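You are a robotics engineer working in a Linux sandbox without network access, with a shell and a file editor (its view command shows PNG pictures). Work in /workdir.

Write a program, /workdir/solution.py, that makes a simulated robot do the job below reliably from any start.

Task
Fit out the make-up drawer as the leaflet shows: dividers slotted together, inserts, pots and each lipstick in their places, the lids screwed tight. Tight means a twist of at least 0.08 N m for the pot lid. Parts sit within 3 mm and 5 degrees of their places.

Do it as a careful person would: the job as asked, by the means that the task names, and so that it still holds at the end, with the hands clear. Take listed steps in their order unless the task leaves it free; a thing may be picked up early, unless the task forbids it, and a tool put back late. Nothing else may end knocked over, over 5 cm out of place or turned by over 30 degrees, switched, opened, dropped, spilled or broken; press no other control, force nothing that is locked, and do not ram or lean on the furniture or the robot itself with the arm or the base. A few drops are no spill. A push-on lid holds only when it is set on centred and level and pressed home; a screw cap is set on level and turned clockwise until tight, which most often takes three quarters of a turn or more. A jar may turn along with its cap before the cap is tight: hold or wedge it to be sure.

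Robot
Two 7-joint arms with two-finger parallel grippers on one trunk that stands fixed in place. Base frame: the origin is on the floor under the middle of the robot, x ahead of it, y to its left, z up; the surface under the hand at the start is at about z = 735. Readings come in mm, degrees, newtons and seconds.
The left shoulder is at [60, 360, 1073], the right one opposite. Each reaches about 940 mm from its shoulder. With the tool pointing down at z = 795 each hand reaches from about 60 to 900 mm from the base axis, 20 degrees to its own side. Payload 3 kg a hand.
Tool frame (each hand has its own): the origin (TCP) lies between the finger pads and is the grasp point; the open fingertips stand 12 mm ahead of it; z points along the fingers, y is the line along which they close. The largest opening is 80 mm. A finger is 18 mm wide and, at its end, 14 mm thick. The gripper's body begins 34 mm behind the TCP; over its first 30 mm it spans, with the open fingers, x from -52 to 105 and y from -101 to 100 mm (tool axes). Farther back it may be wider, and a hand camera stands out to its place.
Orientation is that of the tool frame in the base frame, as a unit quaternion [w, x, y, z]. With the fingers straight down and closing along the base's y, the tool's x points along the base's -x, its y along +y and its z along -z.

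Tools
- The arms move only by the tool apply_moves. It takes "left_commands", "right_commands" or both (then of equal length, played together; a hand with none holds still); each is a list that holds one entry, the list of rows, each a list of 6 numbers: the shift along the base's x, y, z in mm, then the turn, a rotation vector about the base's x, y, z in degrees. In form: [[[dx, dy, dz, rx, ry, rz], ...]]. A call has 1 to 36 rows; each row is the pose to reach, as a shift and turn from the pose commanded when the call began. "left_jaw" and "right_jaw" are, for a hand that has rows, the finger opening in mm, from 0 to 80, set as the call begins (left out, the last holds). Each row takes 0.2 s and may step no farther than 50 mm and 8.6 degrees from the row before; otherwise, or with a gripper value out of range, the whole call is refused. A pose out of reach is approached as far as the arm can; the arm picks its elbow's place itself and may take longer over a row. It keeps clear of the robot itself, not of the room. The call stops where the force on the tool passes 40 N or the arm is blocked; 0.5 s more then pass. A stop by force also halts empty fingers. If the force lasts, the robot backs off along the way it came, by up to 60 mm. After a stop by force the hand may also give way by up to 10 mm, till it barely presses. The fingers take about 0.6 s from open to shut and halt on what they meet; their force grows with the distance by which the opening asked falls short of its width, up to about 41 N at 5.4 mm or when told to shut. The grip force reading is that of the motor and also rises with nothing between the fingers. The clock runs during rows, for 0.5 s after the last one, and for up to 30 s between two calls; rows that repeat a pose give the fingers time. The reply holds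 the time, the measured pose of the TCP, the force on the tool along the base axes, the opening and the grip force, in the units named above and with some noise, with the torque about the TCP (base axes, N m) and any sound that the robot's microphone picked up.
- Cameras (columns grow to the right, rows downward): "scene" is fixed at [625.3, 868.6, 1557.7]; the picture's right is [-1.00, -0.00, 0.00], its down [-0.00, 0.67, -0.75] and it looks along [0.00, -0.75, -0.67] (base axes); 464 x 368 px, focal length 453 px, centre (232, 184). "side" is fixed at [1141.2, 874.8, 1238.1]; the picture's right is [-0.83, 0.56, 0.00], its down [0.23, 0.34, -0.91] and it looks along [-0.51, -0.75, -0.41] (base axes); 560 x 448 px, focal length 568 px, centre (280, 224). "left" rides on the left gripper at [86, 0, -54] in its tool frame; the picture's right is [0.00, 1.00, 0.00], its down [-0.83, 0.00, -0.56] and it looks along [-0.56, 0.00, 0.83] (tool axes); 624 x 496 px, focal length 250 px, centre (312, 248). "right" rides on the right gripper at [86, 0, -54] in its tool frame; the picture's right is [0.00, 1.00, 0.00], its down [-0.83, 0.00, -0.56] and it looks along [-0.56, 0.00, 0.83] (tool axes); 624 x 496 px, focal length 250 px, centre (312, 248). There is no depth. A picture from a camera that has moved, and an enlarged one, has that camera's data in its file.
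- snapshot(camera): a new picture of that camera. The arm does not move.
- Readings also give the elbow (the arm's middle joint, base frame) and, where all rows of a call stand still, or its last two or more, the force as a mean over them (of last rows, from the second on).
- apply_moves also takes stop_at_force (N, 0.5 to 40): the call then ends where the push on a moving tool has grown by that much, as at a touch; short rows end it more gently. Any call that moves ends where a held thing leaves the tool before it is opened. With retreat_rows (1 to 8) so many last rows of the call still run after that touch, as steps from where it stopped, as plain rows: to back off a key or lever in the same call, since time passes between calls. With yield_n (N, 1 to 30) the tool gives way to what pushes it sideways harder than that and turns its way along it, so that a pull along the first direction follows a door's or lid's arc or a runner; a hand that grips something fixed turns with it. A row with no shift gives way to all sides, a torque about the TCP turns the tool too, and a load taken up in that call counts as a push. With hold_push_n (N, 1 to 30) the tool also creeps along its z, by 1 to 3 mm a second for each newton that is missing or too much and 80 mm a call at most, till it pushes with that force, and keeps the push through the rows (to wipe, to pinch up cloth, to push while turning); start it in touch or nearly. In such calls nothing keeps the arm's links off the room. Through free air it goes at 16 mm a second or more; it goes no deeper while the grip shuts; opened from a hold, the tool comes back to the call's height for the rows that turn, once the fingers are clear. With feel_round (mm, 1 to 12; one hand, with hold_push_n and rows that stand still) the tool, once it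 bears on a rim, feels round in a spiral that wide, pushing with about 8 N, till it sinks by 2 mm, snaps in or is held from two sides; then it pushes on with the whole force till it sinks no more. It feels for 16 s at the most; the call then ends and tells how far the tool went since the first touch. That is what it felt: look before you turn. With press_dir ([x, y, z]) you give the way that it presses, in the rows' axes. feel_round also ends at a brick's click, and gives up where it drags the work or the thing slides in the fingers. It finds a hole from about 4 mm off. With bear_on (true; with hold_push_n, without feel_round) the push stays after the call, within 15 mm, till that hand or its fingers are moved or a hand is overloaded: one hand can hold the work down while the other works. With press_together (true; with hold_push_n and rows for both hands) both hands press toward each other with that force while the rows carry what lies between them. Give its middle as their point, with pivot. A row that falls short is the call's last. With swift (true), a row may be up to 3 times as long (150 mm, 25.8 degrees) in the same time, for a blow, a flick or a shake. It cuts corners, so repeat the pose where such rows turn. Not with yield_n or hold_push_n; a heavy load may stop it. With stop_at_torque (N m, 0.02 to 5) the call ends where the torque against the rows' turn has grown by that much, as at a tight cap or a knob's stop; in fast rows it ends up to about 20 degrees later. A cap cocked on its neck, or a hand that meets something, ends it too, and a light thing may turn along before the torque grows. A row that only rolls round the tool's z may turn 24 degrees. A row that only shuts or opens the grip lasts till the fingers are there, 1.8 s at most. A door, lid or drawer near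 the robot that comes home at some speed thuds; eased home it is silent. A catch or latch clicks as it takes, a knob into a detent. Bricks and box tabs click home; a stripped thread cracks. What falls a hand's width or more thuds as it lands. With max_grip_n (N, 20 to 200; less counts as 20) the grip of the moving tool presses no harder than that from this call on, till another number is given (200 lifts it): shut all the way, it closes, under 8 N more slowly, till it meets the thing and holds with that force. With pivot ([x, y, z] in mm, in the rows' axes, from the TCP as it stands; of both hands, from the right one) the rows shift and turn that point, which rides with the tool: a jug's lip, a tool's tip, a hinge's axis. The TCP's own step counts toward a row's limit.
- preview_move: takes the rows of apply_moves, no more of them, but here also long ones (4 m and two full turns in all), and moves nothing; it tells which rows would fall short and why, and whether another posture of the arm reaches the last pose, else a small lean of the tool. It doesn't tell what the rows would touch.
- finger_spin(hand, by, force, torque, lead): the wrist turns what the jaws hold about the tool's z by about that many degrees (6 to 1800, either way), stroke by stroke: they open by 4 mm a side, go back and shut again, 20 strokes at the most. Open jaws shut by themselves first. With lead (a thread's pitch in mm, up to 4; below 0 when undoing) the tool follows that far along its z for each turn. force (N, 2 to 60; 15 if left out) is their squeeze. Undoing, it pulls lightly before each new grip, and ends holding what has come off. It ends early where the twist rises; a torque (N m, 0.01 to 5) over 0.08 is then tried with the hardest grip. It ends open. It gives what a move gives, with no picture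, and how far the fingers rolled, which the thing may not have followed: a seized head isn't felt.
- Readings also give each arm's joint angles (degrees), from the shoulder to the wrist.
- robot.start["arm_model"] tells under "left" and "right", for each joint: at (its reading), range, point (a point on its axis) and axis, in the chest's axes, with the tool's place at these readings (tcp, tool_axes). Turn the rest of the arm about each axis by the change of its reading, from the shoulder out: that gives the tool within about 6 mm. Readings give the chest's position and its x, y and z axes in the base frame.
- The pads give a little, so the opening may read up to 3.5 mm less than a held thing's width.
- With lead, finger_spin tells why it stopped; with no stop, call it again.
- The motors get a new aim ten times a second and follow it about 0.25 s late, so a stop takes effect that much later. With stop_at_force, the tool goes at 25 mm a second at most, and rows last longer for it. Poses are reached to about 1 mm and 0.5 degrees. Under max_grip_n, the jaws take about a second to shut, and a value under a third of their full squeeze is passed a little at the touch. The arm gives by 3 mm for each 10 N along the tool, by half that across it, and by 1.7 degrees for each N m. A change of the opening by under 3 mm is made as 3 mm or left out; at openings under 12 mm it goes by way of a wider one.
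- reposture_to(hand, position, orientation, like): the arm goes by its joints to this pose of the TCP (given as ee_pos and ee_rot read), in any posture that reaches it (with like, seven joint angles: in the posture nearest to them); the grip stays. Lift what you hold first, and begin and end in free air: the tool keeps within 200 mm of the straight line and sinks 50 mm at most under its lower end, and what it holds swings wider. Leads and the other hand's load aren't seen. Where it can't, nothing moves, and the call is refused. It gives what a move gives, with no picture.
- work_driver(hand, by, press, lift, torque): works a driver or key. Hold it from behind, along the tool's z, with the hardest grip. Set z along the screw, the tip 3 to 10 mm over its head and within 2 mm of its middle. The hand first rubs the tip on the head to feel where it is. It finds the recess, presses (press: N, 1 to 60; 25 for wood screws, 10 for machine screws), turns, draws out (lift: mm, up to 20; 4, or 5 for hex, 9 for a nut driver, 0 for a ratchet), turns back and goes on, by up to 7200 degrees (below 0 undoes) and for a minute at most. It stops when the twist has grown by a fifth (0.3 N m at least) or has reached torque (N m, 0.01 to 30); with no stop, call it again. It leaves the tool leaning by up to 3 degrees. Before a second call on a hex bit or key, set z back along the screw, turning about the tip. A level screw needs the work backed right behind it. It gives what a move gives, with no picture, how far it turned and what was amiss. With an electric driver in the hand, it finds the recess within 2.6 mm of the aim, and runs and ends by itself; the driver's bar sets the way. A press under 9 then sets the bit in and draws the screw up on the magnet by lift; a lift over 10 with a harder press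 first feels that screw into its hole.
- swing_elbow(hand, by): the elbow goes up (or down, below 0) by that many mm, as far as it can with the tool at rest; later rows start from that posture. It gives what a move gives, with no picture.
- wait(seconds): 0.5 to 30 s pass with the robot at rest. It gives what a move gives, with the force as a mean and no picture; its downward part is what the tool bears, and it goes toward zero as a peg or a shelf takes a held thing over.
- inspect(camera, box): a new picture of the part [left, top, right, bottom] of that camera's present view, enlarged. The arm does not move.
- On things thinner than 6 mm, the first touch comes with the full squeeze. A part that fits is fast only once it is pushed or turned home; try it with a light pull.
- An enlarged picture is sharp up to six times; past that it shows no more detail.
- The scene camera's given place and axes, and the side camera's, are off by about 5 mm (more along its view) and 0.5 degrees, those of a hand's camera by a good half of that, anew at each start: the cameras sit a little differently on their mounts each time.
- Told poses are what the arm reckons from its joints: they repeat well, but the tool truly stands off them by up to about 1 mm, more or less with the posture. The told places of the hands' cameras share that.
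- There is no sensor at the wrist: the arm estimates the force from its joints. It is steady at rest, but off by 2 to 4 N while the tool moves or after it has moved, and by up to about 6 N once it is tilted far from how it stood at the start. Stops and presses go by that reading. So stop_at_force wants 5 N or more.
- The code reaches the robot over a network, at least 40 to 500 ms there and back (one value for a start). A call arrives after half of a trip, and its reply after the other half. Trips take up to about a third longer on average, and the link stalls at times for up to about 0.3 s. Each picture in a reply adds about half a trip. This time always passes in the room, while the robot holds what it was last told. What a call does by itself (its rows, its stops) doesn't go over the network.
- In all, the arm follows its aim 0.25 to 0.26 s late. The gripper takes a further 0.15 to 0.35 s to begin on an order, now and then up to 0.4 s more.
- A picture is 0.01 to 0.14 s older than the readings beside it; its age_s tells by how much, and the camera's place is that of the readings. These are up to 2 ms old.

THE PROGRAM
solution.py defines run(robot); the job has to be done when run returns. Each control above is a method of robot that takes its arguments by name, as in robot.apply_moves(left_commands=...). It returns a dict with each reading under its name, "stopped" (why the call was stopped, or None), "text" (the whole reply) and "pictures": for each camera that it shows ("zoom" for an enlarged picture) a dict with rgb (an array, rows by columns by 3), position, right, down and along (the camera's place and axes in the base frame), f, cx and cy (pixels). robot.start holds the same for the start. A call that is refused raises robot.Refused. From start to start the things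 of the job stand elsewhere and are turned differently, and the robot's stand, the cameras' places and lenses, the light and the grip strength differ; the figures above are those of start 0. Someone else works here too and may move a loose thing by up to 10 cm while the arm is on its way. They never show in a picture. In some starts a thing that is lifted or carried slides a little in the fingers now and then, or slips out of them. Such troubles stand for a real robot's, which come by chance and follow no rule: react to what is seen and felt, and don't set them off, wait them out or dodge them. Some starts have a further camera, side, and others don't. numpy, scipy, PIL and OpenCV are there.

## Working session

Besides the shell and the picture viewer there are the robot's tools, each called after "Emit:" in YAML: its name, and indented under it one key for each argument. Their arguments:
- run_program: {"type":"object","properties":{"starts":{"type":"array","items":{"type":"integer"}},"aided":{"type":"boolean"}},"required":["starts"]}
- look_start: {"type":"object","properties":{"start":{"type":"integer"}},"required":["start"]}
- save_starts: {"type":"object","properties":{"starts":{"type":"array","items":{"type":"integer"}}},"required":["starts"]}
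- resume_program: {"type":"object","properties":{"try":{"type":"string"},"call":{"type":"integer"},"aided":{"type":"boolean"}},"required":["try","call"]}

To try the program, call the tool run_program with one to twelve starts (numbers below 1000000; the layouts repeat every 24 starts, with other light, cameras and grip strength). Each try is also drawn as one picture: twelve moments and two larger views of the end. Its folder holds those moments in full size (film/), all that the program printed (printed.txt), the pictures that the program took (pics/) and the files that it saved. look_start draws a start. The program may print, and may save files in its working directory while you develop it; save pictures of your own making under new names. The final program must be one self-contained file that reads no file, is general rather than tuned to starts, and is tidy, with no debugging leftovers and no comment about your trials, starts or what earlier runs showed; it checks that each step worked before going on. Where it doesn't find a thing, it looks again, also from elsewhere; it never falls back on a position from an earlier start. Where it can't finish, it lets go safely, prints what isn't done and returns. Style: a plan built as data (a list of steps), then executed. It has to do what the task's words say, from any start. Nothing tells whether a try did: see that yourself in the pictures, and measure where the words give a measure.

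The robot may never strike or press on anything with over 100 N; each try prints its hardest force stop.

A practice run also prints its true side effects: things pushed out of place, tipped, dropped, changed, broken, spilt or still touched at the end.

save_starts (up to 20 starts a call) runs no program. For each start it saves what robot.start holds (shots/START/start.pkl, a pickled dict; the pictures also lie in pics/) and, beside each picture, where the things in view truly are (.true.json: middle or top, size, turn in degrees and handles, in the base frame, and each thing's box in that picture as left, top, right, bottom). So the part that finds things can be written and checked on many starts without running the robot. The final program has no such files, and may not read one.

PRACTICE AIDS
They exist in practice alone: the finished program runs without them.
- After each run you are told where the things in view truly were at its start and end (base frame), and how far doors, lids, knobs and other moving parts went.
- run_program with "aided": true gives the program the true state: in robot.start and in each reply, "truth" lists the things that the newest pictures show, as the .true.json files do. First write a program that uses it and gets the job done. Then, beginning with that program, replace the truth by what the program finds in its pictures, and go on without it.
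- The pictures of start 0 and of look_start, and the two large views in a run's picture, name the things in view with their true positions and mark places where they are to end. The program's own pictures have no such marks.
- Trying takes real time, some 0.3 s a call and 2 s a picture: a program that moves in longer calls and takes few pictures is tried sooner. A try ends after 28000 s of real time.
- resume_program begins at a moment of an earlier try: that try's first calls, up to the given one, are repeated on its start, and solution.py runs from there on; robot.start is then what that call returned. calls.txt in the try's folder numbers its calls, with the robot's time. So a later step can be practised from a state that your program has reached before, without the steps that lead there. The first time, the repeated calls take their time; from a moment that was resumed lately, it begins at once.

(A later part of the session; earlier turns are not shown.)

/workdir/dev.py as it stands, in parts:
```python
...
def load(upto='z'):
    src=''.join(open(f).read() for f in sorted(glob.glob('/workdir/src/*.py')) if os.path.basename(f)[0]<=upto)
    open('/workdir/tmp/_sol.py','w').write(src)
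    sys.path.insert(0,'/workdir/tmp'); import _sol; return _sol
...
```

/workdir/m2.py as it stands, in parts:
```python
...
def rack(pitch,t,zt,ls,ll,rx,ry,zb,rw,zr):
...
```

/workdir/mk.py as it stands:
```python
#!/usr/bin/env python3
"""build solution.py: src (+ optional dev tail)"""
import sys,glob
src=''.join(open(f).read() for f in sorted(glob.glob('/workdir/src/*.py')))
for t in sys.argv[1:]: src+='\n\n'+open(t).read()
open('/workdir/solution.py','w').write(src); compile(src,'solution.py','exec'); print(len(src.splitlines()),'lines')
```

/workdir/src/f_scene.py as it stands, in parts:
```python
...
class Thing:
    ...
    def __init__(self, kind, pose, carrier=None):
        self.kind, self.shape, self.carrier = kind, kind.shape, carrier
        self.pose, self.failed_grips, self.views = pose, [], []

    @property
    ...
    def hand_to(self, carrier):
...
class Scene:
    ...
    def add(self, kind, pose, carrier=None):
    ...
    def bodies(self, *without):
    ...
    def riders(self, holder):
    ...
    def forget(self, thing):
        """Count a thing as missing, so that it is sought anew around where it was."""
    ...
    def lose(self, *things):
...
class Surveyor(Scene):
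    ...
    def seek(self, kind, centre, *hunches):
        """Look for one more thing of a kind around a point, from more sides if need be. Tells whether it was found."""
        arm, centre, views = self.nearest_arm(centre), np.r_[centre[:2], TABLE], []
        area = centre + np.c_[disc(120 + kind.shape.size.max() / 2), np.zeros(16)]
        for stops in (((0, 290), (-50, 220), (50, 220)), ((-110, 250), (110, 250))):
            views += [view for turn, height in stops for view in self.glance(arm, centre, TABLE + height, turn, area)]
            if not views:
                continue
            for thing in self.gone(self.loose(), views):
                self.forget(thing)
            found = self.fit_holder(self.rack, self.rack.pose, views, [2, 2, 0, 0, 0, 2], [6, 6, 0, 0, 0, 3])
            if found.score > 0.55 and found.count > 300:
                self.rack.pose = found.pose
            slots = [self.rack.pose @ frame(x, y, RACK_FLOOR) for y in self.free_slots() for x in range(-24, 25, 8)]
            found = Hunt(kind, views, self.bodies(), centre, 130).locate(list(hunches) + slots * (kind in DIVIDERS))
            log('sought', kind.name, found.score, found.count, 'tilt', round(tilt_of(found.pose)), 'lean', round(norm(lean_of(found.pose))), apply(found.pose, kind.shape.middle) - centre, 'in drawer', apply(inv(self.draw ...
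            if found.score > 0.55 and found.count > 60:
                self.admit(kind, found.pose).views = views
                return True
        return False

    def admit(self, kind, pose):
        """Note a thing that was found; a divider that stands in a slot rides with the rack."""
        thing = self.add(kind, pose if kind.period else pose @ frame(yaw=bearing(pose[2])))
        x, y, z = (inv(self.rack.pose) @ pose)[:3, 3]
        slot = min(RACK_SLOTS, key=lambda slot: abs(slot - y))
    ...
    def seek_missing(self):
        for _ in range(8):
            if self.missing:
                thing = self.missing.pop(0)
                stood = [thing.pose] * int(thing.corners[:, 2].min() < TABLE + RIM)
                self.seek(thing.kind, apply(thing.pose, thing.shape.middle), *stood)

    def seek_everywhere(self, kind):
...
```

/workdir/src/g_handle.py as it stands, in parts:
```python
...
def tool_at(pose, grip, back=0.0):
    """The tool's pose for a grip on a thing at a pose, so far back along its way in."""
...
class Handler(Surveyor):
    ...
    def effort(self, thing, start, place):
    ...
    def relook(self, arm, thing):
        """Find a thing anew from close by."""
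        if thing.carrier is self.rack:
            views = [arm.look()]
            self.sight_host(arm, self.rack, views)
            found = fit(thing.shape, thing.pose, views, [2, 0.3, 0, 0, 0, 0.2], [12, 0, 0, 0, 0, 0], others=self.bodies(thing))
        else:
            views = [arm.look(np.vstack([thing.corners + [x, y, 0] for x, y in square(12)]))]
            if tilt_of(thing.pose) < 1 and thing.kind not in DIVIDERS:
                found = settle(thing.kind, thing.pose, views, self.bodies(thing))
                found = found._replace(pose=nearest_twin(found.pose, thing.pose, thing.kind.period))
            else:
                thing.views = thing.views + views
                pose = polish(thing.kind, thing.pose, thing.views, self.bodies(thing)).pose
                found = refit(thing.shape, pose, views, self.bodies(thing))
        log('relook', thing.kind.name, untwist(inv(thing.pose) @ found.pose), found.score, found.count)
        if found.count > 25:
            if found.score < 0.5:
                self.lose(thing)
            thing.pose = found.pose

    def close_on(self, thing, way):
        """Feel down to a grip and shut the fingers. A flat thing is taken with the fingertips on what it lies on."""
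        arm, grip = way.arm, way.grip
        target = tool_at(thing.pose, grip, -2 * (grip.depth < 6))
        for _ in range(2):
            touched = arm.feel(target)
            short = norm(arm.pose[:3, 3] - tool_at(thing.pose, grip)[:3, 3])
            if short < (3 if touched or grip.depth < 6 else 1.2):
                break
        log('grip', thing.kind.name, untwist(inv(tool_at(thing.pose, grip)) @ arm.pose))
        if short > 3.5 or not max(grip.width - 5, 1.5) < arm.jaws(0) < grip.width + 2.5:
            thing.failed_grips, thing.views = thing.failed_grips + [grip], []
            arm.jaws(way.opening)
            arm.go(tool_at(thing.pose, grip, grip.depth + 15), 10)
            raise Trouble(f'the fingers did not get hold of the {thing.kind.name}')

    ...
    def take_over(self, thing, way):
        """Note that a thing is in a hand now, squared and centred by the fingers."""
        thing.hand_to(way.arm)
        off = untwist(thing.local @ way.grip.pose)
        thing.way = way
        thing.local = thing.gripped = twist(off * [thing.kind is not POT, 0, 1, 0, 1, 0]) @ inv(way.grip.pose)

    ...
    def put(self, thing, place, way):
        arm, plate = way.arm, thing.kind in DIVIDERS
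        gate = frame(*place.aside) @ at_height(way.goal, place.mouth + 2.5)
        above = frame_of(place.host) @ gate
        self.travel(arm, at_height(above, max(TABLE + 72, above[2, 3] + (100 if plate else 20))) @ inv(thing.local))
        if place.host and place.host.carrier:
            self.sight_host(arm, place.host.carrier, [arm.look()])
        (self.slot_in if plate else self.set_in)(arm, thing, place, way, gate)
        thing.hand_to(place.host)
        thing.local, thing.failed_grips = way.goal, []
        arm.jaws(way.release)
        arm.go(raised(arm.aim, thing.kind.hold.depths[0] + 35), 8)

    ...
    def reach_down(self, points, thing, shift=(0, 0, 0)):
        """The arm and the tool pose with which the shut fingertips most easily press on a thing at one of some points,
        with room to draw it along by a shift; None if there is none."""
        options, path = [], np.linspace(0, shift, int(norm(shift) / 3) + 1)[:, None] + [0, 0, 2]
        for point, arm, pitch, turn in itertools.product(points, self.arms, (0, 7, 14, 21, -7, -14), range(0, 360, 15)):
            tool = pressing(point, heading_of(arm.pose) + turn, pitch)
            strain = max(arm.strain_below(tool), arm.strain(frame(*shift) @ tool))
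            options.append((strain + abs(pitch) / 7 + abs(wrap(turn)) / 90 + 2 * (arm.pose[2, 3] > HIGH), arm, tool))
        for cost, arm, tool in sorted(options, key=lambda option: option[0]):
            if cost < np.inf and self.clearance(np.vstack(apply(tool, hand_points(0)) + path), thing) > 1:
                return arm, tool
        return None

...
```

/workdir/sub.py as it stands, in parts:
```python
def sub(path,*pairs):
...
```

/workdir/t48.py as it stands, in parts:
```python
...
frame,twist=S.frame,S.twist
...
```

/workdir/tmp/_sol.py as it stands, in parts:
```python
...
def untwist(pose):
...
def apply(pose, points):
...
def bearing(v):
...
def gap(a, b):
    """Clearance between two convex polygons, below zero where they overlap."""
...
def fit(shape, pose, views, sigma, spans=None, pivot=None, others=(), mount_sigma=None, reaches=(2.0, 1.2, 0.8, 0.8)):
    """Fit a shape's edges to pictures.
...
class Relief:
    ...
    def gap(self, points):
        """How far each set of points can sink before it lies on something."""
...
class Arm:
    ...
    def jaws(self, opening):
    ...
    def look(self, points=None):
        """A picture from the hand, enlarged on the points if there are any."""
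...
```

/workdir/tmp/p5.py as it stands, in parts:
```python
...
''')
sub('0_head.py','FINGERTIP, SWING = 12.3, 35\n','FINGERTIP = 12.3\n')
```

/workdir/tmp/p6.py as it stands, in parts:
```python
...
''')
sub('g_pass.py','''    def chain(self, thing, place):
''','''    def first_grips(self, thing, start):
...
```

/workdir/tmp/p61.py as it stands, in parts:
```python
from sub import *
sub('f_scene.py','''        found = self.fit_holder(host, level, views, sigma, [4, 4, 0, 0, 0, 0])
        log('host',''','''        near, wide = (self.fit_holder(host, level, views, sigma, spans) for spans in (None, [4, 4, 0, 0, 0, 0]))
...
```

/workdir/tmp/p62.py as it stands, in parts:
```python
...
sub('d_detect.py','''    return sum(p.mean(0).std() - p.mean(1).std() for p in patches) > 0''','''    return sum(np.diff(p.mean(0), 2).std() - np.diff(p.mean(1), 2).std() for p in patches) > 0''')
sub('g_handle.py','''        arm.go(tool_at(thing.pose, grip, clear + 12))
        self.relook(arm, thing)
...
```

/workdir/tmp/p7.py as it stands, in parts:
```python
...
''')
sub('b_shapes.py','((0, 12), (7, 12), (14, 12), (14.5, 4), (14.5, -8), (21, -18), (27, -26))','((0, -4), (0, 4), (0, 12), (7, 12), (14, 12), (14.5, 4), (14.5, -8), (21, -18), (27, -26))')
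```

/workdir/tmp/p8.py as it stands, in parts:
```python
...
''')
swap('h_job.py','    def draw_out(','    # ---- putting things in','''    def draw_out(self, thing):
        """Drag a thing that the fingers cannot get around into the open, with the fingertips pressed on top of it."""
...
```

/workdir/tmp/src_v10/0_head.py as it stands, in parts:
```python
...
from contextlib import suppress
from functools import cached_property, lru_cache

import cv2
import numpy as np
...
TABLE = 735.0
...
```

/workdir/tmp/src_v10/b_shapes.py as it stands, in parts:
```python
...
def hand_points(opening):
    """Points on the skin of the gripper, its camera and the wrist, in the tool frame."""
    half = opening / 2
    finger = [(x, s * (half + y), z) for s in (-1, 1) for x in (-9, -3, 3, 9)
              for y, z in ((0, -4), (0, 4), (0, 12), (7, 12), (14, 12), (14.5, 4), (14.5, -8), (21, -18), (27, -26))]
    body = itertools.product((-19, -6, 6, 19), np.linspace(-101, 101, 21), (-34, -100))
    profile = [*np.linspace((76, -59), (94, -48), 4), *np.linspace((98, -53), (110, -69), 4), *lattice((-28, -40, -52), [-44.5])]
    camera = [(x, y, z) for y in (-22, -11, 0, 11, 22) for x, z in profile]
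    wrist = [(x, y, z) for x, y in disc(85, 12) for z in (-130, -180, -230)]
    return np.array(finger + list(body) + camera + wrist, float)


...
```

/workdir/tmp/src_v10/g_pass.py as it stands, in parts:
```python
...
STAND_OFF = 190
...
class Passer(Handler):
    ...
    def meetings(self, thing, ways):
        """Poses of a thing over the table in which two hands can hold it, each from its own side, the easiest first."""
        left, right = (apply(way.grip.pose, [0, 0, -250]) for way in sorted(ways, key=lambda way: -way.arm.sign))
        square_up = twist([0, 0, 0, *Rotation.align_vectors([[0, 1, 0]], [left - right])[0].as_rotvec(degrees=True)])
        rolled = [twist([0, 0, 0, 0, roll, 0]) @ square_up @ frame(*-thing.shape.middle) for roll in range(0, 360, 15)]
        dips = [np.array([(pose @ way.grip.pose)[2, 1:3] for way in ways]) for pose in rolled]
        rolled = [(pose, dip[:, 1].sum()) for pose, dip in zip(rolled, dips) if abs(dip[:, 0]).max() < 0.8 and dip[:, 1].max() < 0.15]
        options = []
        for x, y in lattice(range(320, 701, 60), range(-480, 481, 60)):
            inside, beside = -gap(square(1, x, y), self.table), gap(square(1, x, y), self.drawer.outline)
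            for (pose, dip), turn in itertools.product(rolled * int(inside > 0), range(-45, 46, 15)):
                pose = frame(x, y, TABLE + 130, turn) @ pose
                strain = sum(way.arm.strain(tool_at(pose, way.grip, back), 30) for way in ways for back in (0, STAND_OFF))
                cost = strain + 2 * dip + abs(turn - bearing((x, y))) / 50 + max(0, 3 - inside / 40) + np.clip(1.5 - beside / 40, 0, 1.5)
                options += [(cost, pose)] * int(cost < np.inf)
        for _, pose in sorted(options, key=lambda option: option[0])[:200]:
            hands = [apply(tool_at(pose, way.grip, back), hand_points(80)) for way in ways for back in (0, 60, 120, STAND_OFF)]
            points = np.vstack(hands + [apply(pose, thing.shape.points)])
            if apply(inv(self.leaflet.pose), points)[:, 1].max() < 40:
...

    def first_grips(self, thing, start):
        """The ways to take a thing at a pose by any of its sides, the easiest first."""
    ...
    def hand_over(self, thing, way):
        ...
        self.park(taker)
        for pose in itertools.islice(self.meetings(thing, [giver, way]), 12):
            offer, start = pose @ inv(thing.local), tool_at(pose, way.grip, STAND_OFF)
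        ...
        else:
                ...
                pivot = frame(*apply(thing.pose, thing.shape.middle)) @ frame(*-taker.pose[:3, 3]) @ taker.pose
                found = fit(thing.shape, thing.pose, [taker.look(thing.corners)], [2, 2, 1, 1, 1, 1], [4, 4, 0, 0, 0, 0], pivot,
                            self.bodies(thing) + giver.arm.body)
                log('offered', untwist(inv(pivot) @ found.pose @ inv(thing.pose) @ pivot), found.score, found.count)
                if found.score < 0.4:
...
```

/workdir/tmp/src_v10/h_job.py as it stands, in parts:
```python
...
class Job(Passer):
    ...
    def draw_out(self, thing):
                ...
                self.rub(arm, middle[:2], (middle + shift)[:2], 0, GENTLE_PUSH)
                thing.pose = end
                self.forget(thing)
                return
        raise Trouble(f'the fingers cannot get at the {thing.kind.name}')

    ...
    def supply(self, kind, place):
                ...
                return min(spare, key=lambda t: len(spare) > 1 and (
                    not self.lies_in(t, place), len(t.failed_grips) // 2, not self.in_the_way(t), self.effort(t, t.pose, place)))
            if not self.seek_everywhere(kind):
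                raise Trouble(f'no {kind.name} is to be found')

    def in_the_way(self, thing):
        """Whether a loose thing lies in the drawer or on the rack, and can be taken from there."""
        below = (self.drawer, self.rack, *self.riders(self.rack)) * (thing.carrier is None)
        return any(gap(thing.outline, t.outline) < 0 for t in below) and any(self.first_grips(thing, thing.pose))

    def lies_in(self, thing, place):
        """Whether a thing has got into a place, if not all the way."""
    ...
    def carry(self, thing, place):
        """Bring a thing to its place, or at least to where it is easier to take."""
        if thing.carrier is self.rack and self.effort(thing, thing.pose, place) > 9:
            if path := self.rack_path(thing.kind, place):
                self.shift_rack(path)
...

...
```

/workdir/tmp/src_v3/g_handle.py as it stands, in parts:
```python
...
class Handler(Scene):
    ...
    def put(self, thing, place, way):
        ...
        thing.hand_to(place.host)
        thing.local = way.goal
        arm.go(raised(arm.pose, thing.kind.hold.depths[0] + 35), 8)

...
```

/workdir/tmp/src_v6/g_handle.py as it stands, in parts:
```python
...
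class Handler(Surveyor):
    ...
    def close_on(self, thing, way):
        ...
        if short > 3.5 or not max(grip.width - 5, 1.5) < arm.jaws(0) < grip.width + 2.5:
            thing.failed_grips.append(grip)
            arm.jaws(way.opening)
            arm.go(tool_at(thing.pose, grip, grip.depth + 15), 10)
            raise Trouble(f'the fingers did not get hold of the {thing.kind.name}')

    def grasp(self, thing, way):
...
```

```bash
cd /workdir; cp -r src tmp/src_v11; cat sub.py; cat > tmp/p63.py <<'EOF'
from sub import *
sub('b_shapes.py','''    finger = [(x, s * (half + y), z) for s in (-1, 1) for x in (-9, -3, 3, 9)
              for y, z in ((0, -4), (0, 4), (0, 12), (7, 12), (14, 12), (14.5, 4), (14.5, -8), (21, -18), (27, -26))]
''','''    section = [(0, -4), (0, 4), *np.linspace((0, 12), (14, 12), 5), (14.5, 4), *np.linspace((14.5, -8), (27, -26), 5)]
    finger = [(x, s * (half + y), z) for s in (-1, 1) for x in np.linspace(-9, 9, 6) for y, z in section]
''')
sub('f_scene.py','''        self.pose, self.failed_grips, self.views = pose, [], []
''','''        self.pose, self.views, self.failed_grips, self.tries = pose, [], [], 0
''','''Tells whether it was found."""
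        arm, centre, views''','''Gives it, or None."""
        arm, centre, views''','''                self.admit(kind, found.pose).views = views
                return True
        return False

    def admit(self, kind, pose):
        """Note a thing that was found; a divider that stands in a slot rides with the rack."""
        thing = self.add(kind, pose if kind.period else pose @ frame(yaw=bearing(pose[2])))
''','''                return self.admit(kind, found.pose, views)
        return None

    def admit(self, kind, pose, views):
        """Note a thing that was found in some pictures; a divider that stands in a slot rides with the rack."""
        thing = self.add(kind, pose if kind.period else pose @ frame(yaw=bearing(pose[2])))
        thing.views = views
''','''                self.seek(thing.kind, apply(thing.pose, thing.shape.middle), *stood)
''','''                if found := self.seek(thing.kind, apply(thing.pose, thing.shape.middle), *stood):
                    found.failed_grips, found.tries = thing.failed_grips, thing.tries
''')
sub('g_handle.py','''        """Feel down to a grip and shut the fingers. A flat thing is taken with the fingertips on what it lies on."""
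''','''        """Feel down to a grip and shut the fingers. A flat thing is taken with the fingertips on what it lies on."""
''','''            thing.failed_grips, thing.views = thing.failed_grips + [grip], []
            arm.jaws(way.opening)
''','''            thing.failed_grips.append(grip)
            if thing.carrier is None:
                self.forget(thing)
            arm.jaws(way.opening)
''','''            if found.score < 0.5:
                self.lose(thing)
            thing.pose = found.pose
''','''            if found.score < 0.5 or norm(untwist(inv(thing.pose) @ found.pose)[3:5]) > 20:
                self.lose(thing)
            thing.pose = found.pose
''','''        thing.hand_to(way.arm)
        off = untwist''','''        thing.hand_to(way.arm)
        thing.views, thing.failed_grips = [], []
        off = untwist''','''        thing.local, thing.failed_grips = way.goal, []
''','''        thing.local = way.goal
''')
sub('h_job.py','''                thing.pose = end
                self.forget(thing)
''','''                thing.pose, thing.failed_grips = end, []
                self.forget(thing)
''','''                    not self.lies_in(t, place), len(t.failed_grips) // 2, not self.in_the_way(t), self.effort(t, t.pose, place)))
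''','''                    not self.lies_in(t, place), t.tries // 3, not self.in_the_way(t), self.effort(t, t.pose, place),
                    t.carrier is not None))
''','''        """Whether a loose thing lies in the drawer or on the rack, and can be taken from there."""
        below = (self.drawer, self.rack, *self.riders(self.rack)) * (thing.carrier is None)
        return any(gap(thing.outline, t.outline) < 0 for t in below) and any(self.first_grips(thing, thing.pose))
''','''        """Whether a loose thing lies in the drawer or across the dividers in the rack, and can be taken from there."""
        below = (self.drawer, *self.riders(self.rack)) * (thing.carrier is None)
        return any(gap(thing.outline, t.outline) < -4 for t in below) and any(self.first_grips(thing, thing.pose))
''','''easier to take."""
        if thing.carrier is self.rack''','''easier to take."""
        thing.tries += 1
        if thing.carrier is self.rack''')
sub('g_pass.py','''            for (pose, dip), turn in itertools.product(rolled * int(inside > 0), range(-45, 46, 15)):
                pose = frame(x, y, TABLE + 130, turn) @ pose
                strain = sum(way.arm.strain(tool_at(pose, way.grip, back), 30) for way in ways for back in (0, STAND_OFF))
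                cost = strain + 2 * dip + abs(turn - bearing((x, y))) / 50 + max(0, 3 - inside / 40) + np.clip(1.5 - beside / 40, 0, 1.5)
                options += [(cost, pose)] * int(cost < np.inf)
        for _, pose in sorted(options, key=lambda option: option[0])[:200]:
''','''            spot, here = abs(bearing((x, y))) / 15 + max(0, 3 - inside / 40) + np.clip(1.5 - beside / 40, 0, 1.5), []
            for (pose, dip), turn in itertools.product(rolled * int(inside > 0), range(-45, 46, 15)):
                pose = frame(x, y, TABLE + 130, turn) @ pose
                strain = sum(way.arm.strain(tool_at(pose, way.grip, back), 30) for way in ways for back in (0, STAND_OFF))
                here += [(spot + strain + 2 * dip + abs(turn - bearing((x, y))) / 50, pose)] * int(strain < np.inf)
            options += sorted(here, key=first)[:12:3]
        for _, pose in sorted(options, key=first):
''','''self.meetings(thing, [giver, way]), 12):''','''self.meetings(thing, [giver, way]), 24):''',
'''                found = fit(thing.shape, thing.pose, [taker.look(thing.corners)], [2, 2, 1, 1, 1, 1], [4, 4, 0, 0, 0, 0], pivot,
                            self.bodies(thing) + giver.arm.body)
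''','''                views, others = [taker.look(thing.corners)], self.bodies(thing) + giver.arm.body
                swung = [giver.arm.pose @ twist([0, 0, 0, 0, swing, 0]) @ thing.local for swing in (0, -2.5, 2.5, -5, 5)]
                found = max((fit(thing.shape, pose, views, [2, 2, 1, 1, 1, 1], [4, 4, 0, 0, 0, 0], pivot, others) for pose in swung),
                            key=merit_of)
''')
sub('0_head.py','''from functools import cached_property, lru_cache
''','''from functools import cached_property, lru_cache
from operator import itemgetter
''')
import re,glob
for f in glob.glob('/workdir/src/*.py'):
    s=open(f).read(); t=s.replace('key=lambda option: option[0]','key=itemgetter(0)').replace('key=first','key=itemgetter(0)')
    if s!=t: open(f,'w').write(t)
EOF
PYTHONPATH=. python3 tmp/p63.py; grep -n "itemgetter" src/*.py | cut -c1-150; python3 t48.py 062_start50 2>&1 | tail -30
```

```text
def sub(path,*pairs):
    path='/workdir/src/'+path if '/' not in path else path
    s=open(path).read()
    for a,b in zip(pairs[::2],pairs[1::2]):
        assert a in s,(path,a); s=s.replace(a,b)
    open(path,'w').write(s)
def swap(path,start,end,new):
    """replace from marker start up to (not including) marker end (None: to the end)"""
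    path='/workdir/src/'+path; s=open(path).read(); i=s.index(start); j=len(s) if end is None else s.index(end,i+1)
    open(path,'w').write(s[:i]+new+s[j:])
src/0_head.py:12:from operator import itemgetter
src/g_handle.py:355:        for cost, arm, tool in sorted(options, key=itemgetter(0)):
src/g_pass.py:36:            options += sorted(here, key=itemgetter(0))[:12:3]
src/g_pass.py:37:        for _, pose in sorted(options, key=itemgetter(0)):
src/h_job.py:47:        return min(options, key=itemgetter(0))[1]
long divider 35 trough+ NONE the fingers cannot get at the long divider 13.6
long divider 35 trough- NONE the fingers cannot get at the long divider 1.8
long divider 35 upright NONE the fingers cannot get at the long divider 1.4
    nudge long divider [-19.16  16.06   0.  ]
long divider 35 flat rib nudge 3.0
long divider 70 trough+ NONE the fingers cannot get at the long divider 5.1
long divider 70 trough- NONE the fingers cannot get at the long divider 1.7
long divider 70 upright NONE the fingers cannot get at the long divider 2.4
long divider 70 flat rib NONE the fingers cannot get at the long divider 13.8
short divider 0 trough+ chain3 5.0
    nudge short divider [-5.85 24.31  0.  ]
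short divider 0 trough- nudge 2.5
short divider 0 upright direct 0.0
short divider 0 flat rib chain3 2.6
    nudge short divider [-5.85 24.31  0.  ]
short divider -35 trough+ nudge 4.9
    nudge short divider [-5.85 24.31  0.  ]
short divider -35 trough- nudge 4.6
    nudge short divider [-5.85 24.31  0.  ]
short divider -35 upright nudge 1.6
    nudge short divider [-5.85 24.31  0.  ]
short divider -35 flat rib nudge 4.3
    nudge short divider [  5.85 -24.31   0.  ]
short divider -70 trough+ nudge 10.4
short divider -70 trough- chain3 3.7
    nudge short divider [-5.85 24.31  0.  ]
short divider -70 upright nudge 2.9
    nudge short divider [ 17.22 -18.12   0.  ]
short divider -70 flat rib nudge 15.6
```

```bash
cd /workdir; cat > tmp/slips.py <<'EOF'
SLIPS={2:[7],3:[6],5:[7]}
TRIES=10
LAST=6
KICK=0.7
SEED=5
EOF
python3 mk.py x_dev.py tmp/slips.py x_slip.py x_run.py
```

```text
2417 lines
```

Emit:
run_program:
  starts: [2,5,6,7,12,18,19,22]

```text
start 2: the program ran to its end; ended at 956 s after 547 calls; force stops 0; side effects: none; picture: runs/063_start2/film.png
truly, at the start (base frame, mm): make-up drawer middle [559.0, -492.0, 769.0], turned -176.0 degrees; long divider middle [901.0, -555.0, 759.0], turned -100.0 degrees; long divider middle [867.0, -549.0, 759.0], turned -100.0 degrees; short divider middle [832.0, -543.0, 759.0], turned -100.0 degrees; short divider middle [798.0, -536.0, 759.0], turned -100.0 degrees; short divider middle [763.0, -530.0, 759.0], turned -100.0 degrees; lipstick stand middle [324.0, -757.0, 755.0], turned 103.0 degrees; ring pad middle [329.0, -494.0, 755.0], turned 82.0 degrees; pin caddy middle [345.0, -379.0, 754.0], turned -167.0 degrees; red lipstick middle [486.0, -302.0, 760.0], turned -73.0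 degrees; orange lipstick middle [564.0, -292.0, 760.0], turned 84.0 degrees; black lipstick middle [344.0, -616.0, 760.0], turned 115.0 degrees; blue lipstick middle [204.0, -254.0, 760.0], turned -83.0 degrees; square pot middle [255.0, -318.0, 753.0], turned 122.0 degrees; square pot middle [264.0, -411.0, 753.0], turned 174.0 degrees; square pot middle [236.0, -486.0, 753.0], turned 179.0 degrees
truly, at the end (base frame, mm): make-up drawer middle [558.0, -492.0, 769.0], turned -176.0 degrees; long divider middle [558.0, -481.0, 755.0], turned -176.0 degrees; long divider middle [562.0, -545.0, 755.0], turned 4.0 degrees; short divider middle [623.0, -508.0, 755.0], turned -86.0 degrees; short divider middle [496.0, -518.0, 755.0], turned -86.0 degrees; short divider middle [560.0, -513.0, 755.0], turned -86.0 degrees; lipstick stand middle [324.0, -757.0, 755.0], turned 103.0 degrees; ring pad middle [329.0, -494.0, 755.0], turned 82.0 degrees; pin caddy middle [345.0, -379.0, 754.0], turned -167.0 degrees; red lipstick middle [486.0, -302.0, 760.0], turned -73.0 degrees; orange lipstick middle [564.0, -292.0, 760.0], turned 84.0 degrees; black lipstick middle [344.0, -616.0, 760.0], turned 115.0 degrees; blue lipstick middle [204.0, -254.0, 760.0], turned -83.0 degrees; square pot middle [255.0, -318.0, 753.0], turned 122.0 degrees; square pot middle [264.0, -411.0, 753.0], turned 174.0 degrees; square pot middle [236.0, -486.0, 753.0], turned 179.0 degrees
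front long divider: emulated slip
left short divider: emulated slip
right short divider: the fingers did not get hold of the short divider
right short divider: the fingers did not get hold of the short divider
right short divider: emulated slip
left [] calls 547 pics 138 time 730 cpu 136 MB 470

start 5: the program ran to its end; ended at 942 s after 518 calls; force stops 0; side effects: none; picture: runs/063_start5/film.png
truly, at the start (base frame, mm): make-up drawer middle [671.0, -9.0, 769.0], turned -135.0 degrees; long divider middle [915.0, 269.0, 759.0], turned -54.0 degrees; long divider middle [887.0, 249.0, 759.0], turned -54.0 degrees; short divider middle [858.0, 228.0, 759.0], turned -54.0 degrees; short divider middle [830.0, 207.0, 759.0], turned -54.0 degrees; short divider middle [802.0, 186.0, 759.0], turned -54.0 degrees; lipstick stand middle [598.0, -229.0, 755.0], turned 144.0 degrees; ring pad middle [474.0, -221.0, 755.0], turned 23.0 degrees; pin caddy middle [477.0, -96.0, 754.0], turned 150.0 degrees; red lipstick middle [391.0, -98.0, 760.0], turned 14.0 degrees; orange lipstick middle [436.0, -140.0, 760.0], turned 119.0 degrees; black lipstick middle [359.0, -69.0, 760.0], turned -145.0 degrees; blue lipstick middle [423.0, -45.0, 760.0], turned 123.0 degrees; square pot middle [305.0, -89.0, 753.0], turned -43.0 degrees; square pot middle [367.0, -165.0, 753.0], turned 32.0 degrees; square pot middle [538.0, -286.0, 753.0], turned -38.0 degrees
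truly, at the end (base frame, mm): make-up drawer middle [696.0, -23.0, 769.0], turned -136.0 degrees; long divider middle [689.0, -16.0, 755.0], turned 44.0 degrees; long divider middle [734.0, -62.0, 755.0], turned 44.0 degrees; short divider middle [712.0, -39.0, 755.0], turned -46.0 degrees; short divider middle [665.0, -83.0, 755.0], turned 134.0 degrees; short divider middle [758.0, 6.0, 755.0], turned -46.0 degrees; lipstick stand middle [598.0, -229.0, 755.0], turned 144.0 degrees; ring pad middle [474.0, -221.0, 755.0], turned 23.0 degrees; pin caddy middle [477.0, -96.0, 754.0], turned 150.0 degrees; red lipstick middle [391.0, -98.0, 760.0], turned 14.0 degrees; orange lipstick middle [436.0, -140.0, 760.0], turned 119.0 degrees; black lipstick middle [359.0, -69.0, 760.0], turned -145.0 degrees; blue lipstick middle [423.0, -45.0, 760.0], turned 123.0 degrees; square pot middle [305.0, -89.0, 753.0], turned -43.0 degrees; square pot middle [367.0, -165.0, 753.0], turned 32.0 degrees; square pot middle [538.0, -286.0, 753.0], turned -38.0 degrees
drawer: the left camera does not make out the drawer
front long divider: emulated slip
left short divider: emulated slip
middle short divider: the short divider has slid in the fingers
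right short divider: emulated slip
left [] calls 518 pics 142 time 645 cpu 111 MB 422

start 6: the program ran to its end; ended at 860 s after 468 calls; force stops 0; side effects: none; picture: runs/063_start6/film.png
truly, at the start (base frame, mm): make-up drawer middle [622.0, 460.0, 769.0], turned -84.0 degrees; long divider middle [613.0, 801.0, 759.0], turned -7.0 degrees; long divider middle [609.0, 766.0, 759.0], turned -7.0 degrees; short divider middle [604.0, 731.0, 759.0], turned -7.0 degrees; short divider middle [600.0, 697.0, 759.0], turned -7.0 degrees; short divider middle [596.0, 662.0, 759.0], turned -7.0 degrees; lipstick stand middle [690.0, 246.0, 755.0], turned -90.0 degrees; ring pad middle [615.0, 233.0, 755.0], turned -86.0 degrees; pin caddy middle [504.0, 232.0, 754.0], turned -82.0 degrees; red lipstick middle [401.0, 189.0, 760.0], turned 63.0 degrees; orange lipstick middle [444.0, 254.0, 760.0], turned -158.0 degrees; black lipstick middle [438.0, 158.0, 760.0], turned 79.0 degrees; blue lipstick middle [418.0, 384.0, 760.0], turned 73.0 degrees; square pot middle [377.0, 121.0, 753.0], turned 174.0 degrees; square pot middle [515.0, 141.0, 753.0], turned 70.0 degrees; square pot middle [766.0, 200.0, 753.0], turned -164.0 degrees
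truly, at the end (base frame, mm): make-up drawer middle [622.0, 460.0, 769.0], turned -84.0 degrees; long divider middle [676.0, 466.0, 755.0], turned -84.0 degrees; long divider middle [612.0, 459.0, 755.0], turned 96.0 degrees; short divider middle [637.0, 526.0, 755.0], turned 6.0 degrees; short divider middle [644.0, 462.0, 755.0], turned 6.0 degrees; short divider middle [651.0, 399.0, 755.0], turned -174.0 degrees; lipstick stand middle [690.0, 246.0, 755.0], turned -90.0 degrees; ring pad middle [615.0, 233.0, 755.0], turned -86.0 degrees; pin caddy middle [504.0, 232.0, 754.0], turned -82.0 degrees; red lipstick middle [401.0, 189.0, 760.0], turned 63.0 degrees; orange lipstick middle [444.0, 254.0, 760.0], turned -158.0 degrees; black lipstick middle [438.0, 158.0, 760.0], turned 79.0 degrees; blue lipstick middle [418.0, 384.0, 760.0], turned 73.0 degrees; square pot middle [377.0, 121.0, 753.0], turned 174.0 degrees; square pot middle [515.0, 141.0, 753.0], turned 70.0 degrees; square pot middle [766.0, 200.0, 753.0], turned -164.0 degrees
front long divider: emulated slip
front long divider: the long divider has slid in the fingers
left short divider: emulated slip
right short divider: emulated slip
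left [] calls 468 pics 126 time 642 cpu 99 MB 412

start 7: the program ran to its end; ended at 744 s after 424 calls; force stops 0; side effects: none; picture: runs/063_start7/film.png
truly, at the start (base frame, mm): make-up drawer middle [692.0, 17.0, 769.0], turned -134.0 degrees; long divider middle [858.0, 346.0, 759.0], turned -31.0 degrees; long divider middle [841.0, 316.0, 759.0], turned -31.0 degrees; short divider middle [823.0, 285.0, 759.0], turned -31.0 degrees; short divider middle [805.0, 255.0, 759.0], turned -31.0 degrees; short divider middle [787.0, 225.0, 759.0], turned -31.0 degrees; lipstick stand middle [651.0, -242.0, 755.0], turned -38.0 degrees; ring pad middle [534.0, -104.0, 755.0], turned -133.0 degrees; pin caddy middle [467.0, -49.0, 754.0], turned -135.0 degrees; red lipstick middle [455.0, 42.0, 760.0], turned 161.0 degrees; orange lipstick middle [649.0, 202.0, 760.0], turned -96.0 degrees; black lipstick middle [294.0, -87.0, 760.0], turned -59.0 degrees; blue lipstick middle [410.0, 0.0, 760.0], turned 84.0 degrees; square pot middle [352.0, -44.0, 753.0], turned -103.0 degrees; square pot middle [409.0, -118.0, 753.0], turned 177.0 degrees; square pot middle [664.0, -344.0, 753.0], turned 140.0 degrees
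truly, at the end (base frame, mm): make-up drawer middle [694.0, 15.0, 769.0], turned -133.0 degrees; long divider middle [686.0, 23.0, 755.0], turned 47.0 degrees; long divider middle [733.0, -21.0, 755.0], turned 47.0 degrees; short divider middle [666.0, -46.0, 755.0], turned 137.0 degrees; short divider middle [710.0, 1.0, 755.0], turned -43.0 degrees; short divider middle [753.0, 48.0, 755.0], turned -43.0 degrees; lipstick stand middle [651.0, -242.0, 755.0], turned -38.0 degrees; ring pad middle [534.0, -104.0, 755.0], turned -133.0 degrees; pin caddy middle [467.0, -49.0, 754.0], turned -135.0 degrees; red lipstick middle [455.0, 42.0, 760.0], turned 161.0 degrees; orange lipstick middle [649.0, 202.0, 760.0], turned -96.0 degrees; black lipstick middle [294.0, -87.0, 760.0], turned -59.0 degrees; blue lipstick middle [410.0, 0.0, 760.0], turned 84.0 degrees; square pot middle [352.0, -44.0, 753.0], turned -103.0 degrees; square pot middle [409.0, -118.0, 753.0], turned 177.0 degrees; square pot middle [664.0, -344.0, 753.0], turned 140.0 degrees
front long divider: emulated slip
left short divider: emulated slip
right short divider: emulated slip
right short divider: the short divider did not go in
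left [] calls 424 pics 118 time 589 cpu 108 MB 433

start 12: the program ran to its end; ended at 705 s after 427 calls; force stops 0; side effects: none; picture: runs/063_start12/film.png
truly, at the start (base frame, mm): make-up drawer middle [543.0, 454.0, 769.0], turned 80.0 degrees; long divider middle [567.0, 836.0, 759.0], turned 11.0 degrees; long divider middle [574.0, 801.0, 759.0], turned 11.0 degrees; short divider middle [580.0, 767.0, 759.0], turned 11.0 degrees; short divider middle [587.0, 733.0, 759.0], turned 11.0 degrees; short divider middle [594.0, 698.0, 759.0], turned 11.0 degrees; lipstick stand middle [665.0, 230.0, 755.0], turned 143.0 degrees; ring pad middle [552.0, 246.0, 755.0], turned -90.0 degrees; pin caddy middle [463.0, 238.0, 754.0], turned -85.0 degrees; red lipstick middle [337.0, 285.0, 760.0], turned -148.0 degrees; orange lipstick middle [371.0, 103.0, 760.0], turned -83.0 degrees; black lipstick middle [412.0, 120.0, 760.0], turned -177.0 degrees; blue lipstick middle [308.0, 396.0, 760.0], turned -113.0 degrees; square pot middle [373.0, 184.0, 753.0], turned -80.0 degrees; square pot middle [468.0, 154.0, 753.0], turned -99.0 degrees; square pot middle [544.0, 172.0, 753.0], turned -92.0 degrees
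truly, at the end (base frame, mm): make-up drawer middle [543.0, 454.0, 769.0], turned 80.0 degrees; long divider middle [490.0, 464.0, 755.0], turned -100.0 degrees; long divider middle [554.0, 453.0, 755.0], turned -100.0 degrees; short divider middle [511.0, 395.0, 755.0], turned -10.0 degrees; short divider middle [522.0, 458.0, 755.0], turned -10.0 degrees; short divider middle [533.0, 521.0, 755.0], turned -10.0 degrees; lipstick stand middle [665.0, 230.0, 755.0], turned 143.0 degrees; ring pad middle [552.0, 246.0, 755.0], turned -90.0 degrees; pin caddy middle [463.0, 238.0, 754.0], turned -85.0 degrees; red lipstick middle [337.0, 285.0, 760.0], turned -148.0 degrees; orange lipstick middle [371.0, 103.0, 760.0], turned -83.0 degrees; black lipstick middle [412.0, 120.0, 760.0], turned -177.0 degrees; blue lipstick middle [308.0, 396.0, 760.0], turned -113.0 degrees; square pot middle [373.0, 184.0, 753.0], turned -80.0 degrees; square pot middle [468.0, 154.0, 753.0], turned -99.0 degrees; square pot middle [544.0, 172.0, 753.0], turned -92.0 degrees
front long divider: emulated slip
left short divider: emulated slip
right short divider: emulated slip
left [] calls 427 pics 120 time 592 cpu 96 MB 416

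start 18: the program ran to its end; ended at 797 s after 449 calls; force stops 0; side effects: none; picture: runs/063_start18/film.png
truly, at the start (base frame, mm): make-up drawer middle [535.0, 414.0, 769.0], turned -95.0 degrees; long divider middle [516.0, 789.0, 759.0], turned -3.0 degrees; long divider middle [514.0, 754.0, 759.0], turned -3.0 degrees; short divider middle [512.0, 719.0, 759.0], turned -3.0 degrees; short divider middle [510.0, 684.0, 759.0], turned -3.0 degrees; short divider middle [508.0, 649.0, 759.0], turned -3.0 degrees; lipstick stand middle [618.0, 204.0, 755.0], turned -87.0 degrees; ring pad middle [645.0, 109.0, 755.0], turned 146.0 degrees; pin caddy middle [530.0, 207.0, 754.0], turned -91.0 degrees; red lipstick middle [705.0, 177.0, 760.0], turned 57.0 degrees; orange lipstick middle [376.0, 216.0, 760.0], turned -88.0 degrees; black lipstick middle [345.0, 178.0, 760.0], turned 30.0 degrees; blue lipstick middle [360.0, 52.0, 760.0], turned 129.0 degrees; square pot middle [346.0, 114.0, 753.0], turned -171.0 degrees; square pot middle [427.0, 77.0, 753.0], turned -85.0 degrees; square pot middle [520.0, 116.0, 753.0], turned -68.0 degrees
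truly, at the end (base frame, mm): make-up drawer middle [534.0, 414.0, 769.0], turned -95.0 degrees; long divider middle [587.0, 410.0, 755.0], turned -95.0 degrees; long divider middle [524.0, 415.0, 755.0], turned -95.0 degrees; short divider middle [550.0, 349.0, 755.0], turned -5.0 degrees; short divider middle [555.0, 413.0, 755.0], turned -5.0 degrees; short divider middle [561.0, 476.0, 755.0], turned -5.0 degrees; lipstick stand middle [618.0, 204.0, 755.0], turned -87.0 degrees; ring pad middle [645.0, 109.0, 755.0], turned 146.0 degrees; pin caddy middle [530.0, 207.0, 754.0], turned -91.0 degrees; red lipstick middle [705.0, 177.0, 760.0], turned 57.0 degrees; orange lipstick middle [376.0, 216.0, 760.0], turned -88.0 degrees; black lipstick middle [345.0, 178.0, 760.0], turned 30.0 degrees; blue lipstick middle [360.0, 52.0, 760.0], turned 129.0 degrees; square pot middle [346.0, 114.0, 753.0], turned -171.0 degrees; square pot middle [427.0, 77.0, 753.0], turned -85.0 degrees; square pot middle [520.0, 116.0, 753.0], turned -68.0 degrees
front long divider: emulated slip
front long divider: the long divider has slid in the fingers
left short divider: emulated slip
right short divider: emulated slip
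right short divider: the fingers did not get hold of the short divider
left [] calls 449 pics 118 time 630 cpu 114 MB 451

start 19: the program ran to its end; ended at 993 s after 597 calls; force stops 0; side effects: none; picture: runs/063_start19/film.png
truly, at the start (base frame, mm): make-up drawer middle [526.0, 443.0, 769.0], turned -90.0 degrees; long divider middle [645.0, 798.0, 759.0], turned -16.0 degrees; long divider middle [635.0, 764.0, 759.0], turned -16.0 degrees; short divider middle [625.0, 730.0, 759.0], turned -16.0 degrees; short divider middle [616.0, 697.0, 759.0], turned -16.0 degrees; short divider middle [606.0, 663.0, 759.0], turned -16.0 degrees; lipstick stand middle [669.0, 249.0, 755.0], turned -89.0 degrees; ring pad middle [381.0, 241.0, 755.0], turned 85.0 degrees; pin caddy middle [465.0, 246.0, 754.0], turned -90.0 degrees; red lipstick middle [319.0, 321.0, 760.0], turned 172.0 degrees; orange lipstick middle [589.0, 163.0, 760.0], turned -27.0 degrees; black lipstick middle [391.0, 104.0, 760.0], turned 100.0 degrees; blue lipstick middle [584.0, 112.0, 760.0], turned 122.0 degrees; square pot middle [363.0, 159.0, 753.0], turned -92.0 degrees; square pot middle [466.0, 154.0, 753.0], turned -96.0 degrees; square pot middle [554.0, 239.0, 753.0], turned -87.0 degrees
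truly, at the end (base frame, mm): make-up drawer middle [526.0, 443.0, 769.0], turned -90.0 degrees; long divider middle [579.0, 443.0, 755.0], turned -91.0 degrees; long divider middle [515.0, 443.0, 755.0], turned 89.0 degrees; short divider middle [548.0, 507.0, 755.0], turned 0.0 degrees; short divider middle [547.0, 443.0, 755.0], turned -1.0 degrees; short divider middle [546.0, 379.0, 755.0], turned 0.0 degrees; lipstick stand middle [669.0, 249.0, 755.0], turned -89.0 degrees; ring pad middle [381.0, 241.0, 755.0], turned 85.0 degrees; pin caddy middle [464.0, 246.0, 754.0], turned -90.0 degrees; red lipstick middle [319.0, 321.0, 760.0], turned 172.0 degrees; orange lipstick middle [589.0, 163.0, 760.0], turned -27.0 degrees; black lipstick middle [391.0, 104.0, 760.0], turned 100.0 degrees; blue lipstick middle [584.0, 112.0, 760.0], turned 122.0 degrees; square pot middle [363.0, 159.0, 753.0], turned -92.0 degrees; square pot middle [466.0, 154.0, 753.0], turned -96.0 degrees; square pot middle [555.0, 240.0, 753.0], turned -86.0 degrees
front long divider: emulated slip
left short divider: emulated slip
right short divider: the fingers did not get hold of the short divider
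right short divider: not where it was: short divider
right short divider: not where it was: short divider
right short divider: not where it was: short divider
right short divider: not where it was: short divider
right short divider: not where it was: short divider
right short divider: not where it was: short divider
right short divider: emulated slip
right short divider: the hands cannot meet to pass on the short divider
left [] calls 597 pics 165 time 784 cpu 184 MB 465

start 22: the program ran to its end; ended at 705 s after 406 calls; force stops 0; side effects: none; picture: runs/063_start22/film.png
truly, at the start (base frame, mm): make-up drawer middle [671.0, 132.0, 769.0], turned -135.0 degrees; long divider middle [941.0, 325.0, 759.0], turned -53.0 degrees; long divider middle [913.0, 304.0, 759.0], turned -53.0 degrees; short divider middle [885.0, 283.0, 759.0], turned -53.0 degrees; short divider middle [857.0, 261.0, 759.0], turned -53.0 degrees; short divider middle [829.0, 240.0, 759.0], turned -53.0 degrees; lipstick stand middle [603.0, -127.0, 755.0], turned 35.0 degrees; ring pad middle [529.0, -17.0, 755.0], turned -148.0 degrees; pin caddy middle [438.0, 64.0, 754.0], turned -117.0 degrees; red lipstick middle [311.0, 74.0, 760.0], turned -132.0 degrees; orange lipstick middle [670.0, 407.0, 760.0], turned 36.0 degrees; black lipstick middle [386.0, 154.0, 760.0], turned 35.0 degrees; blue lipstick middle [459.0, 154.0, 760.0], turned 57.0 degrees; square pot middle [328.0, 8.0, 753.0], turned -128.0 degrees; square pot middle [413.0, -28.0, 753.0], turned -139.0 degrees; square pot middle [449.0, -118.0, 753.0], turned -125.0 degrees
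truly, at the end (base frame, mm): make-up drawer middle [672.0, 132.0, 769.0], turned -135.0 degrees; long divider middle [664.0, 139.0, 755.0], turned -135.0 degrees; long divider middle [710.0, 94.0, 755.0], turned 45.0 degrees; short divider middle [641.0, 71.0, 755.0], turned -45.0 degrees; short divider middle [687.0, 116.0, 755.0], turned -45.0 degrees; short divider middle [732.0, 161.0, 755.0], turned -45.0 degrees; lipstick stand middle [603.0, -127.0, 755.0], turned 35.0 degrees; ring pad middle [529.0, -17.0, 755.0], turned -148.0 degrees; pin caddy middle [438.0, 64.0, 754.0], turned -117.0 degrees; red lipstick middle [311.0, 74.0, 760.0], turned -132.0 degrees; orange lipstick middle [670.0, 407.0, 760.0], turned 36.0 degrees; black lipstick middle [386.0, 154.0, 760.0], turned 35.0 degrees; blue lipstick middle [459.0, 154.0, 760.0], turned 57.0 degrees; square pot middle [328.0, 8.0, 753.0], turned -128.0 degrees; square pot middle [413.0, -28.0, 753.0], turned -139.0 degrees; square pot middle [449.0, -118.0, 753.0], turned -125.0 degrees
front long divider: emulated slip
left short divider: emulated slip
right short divider: emulated slip
left [] calls 406 pics 115 time 571 cpu 99 MB 422
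```

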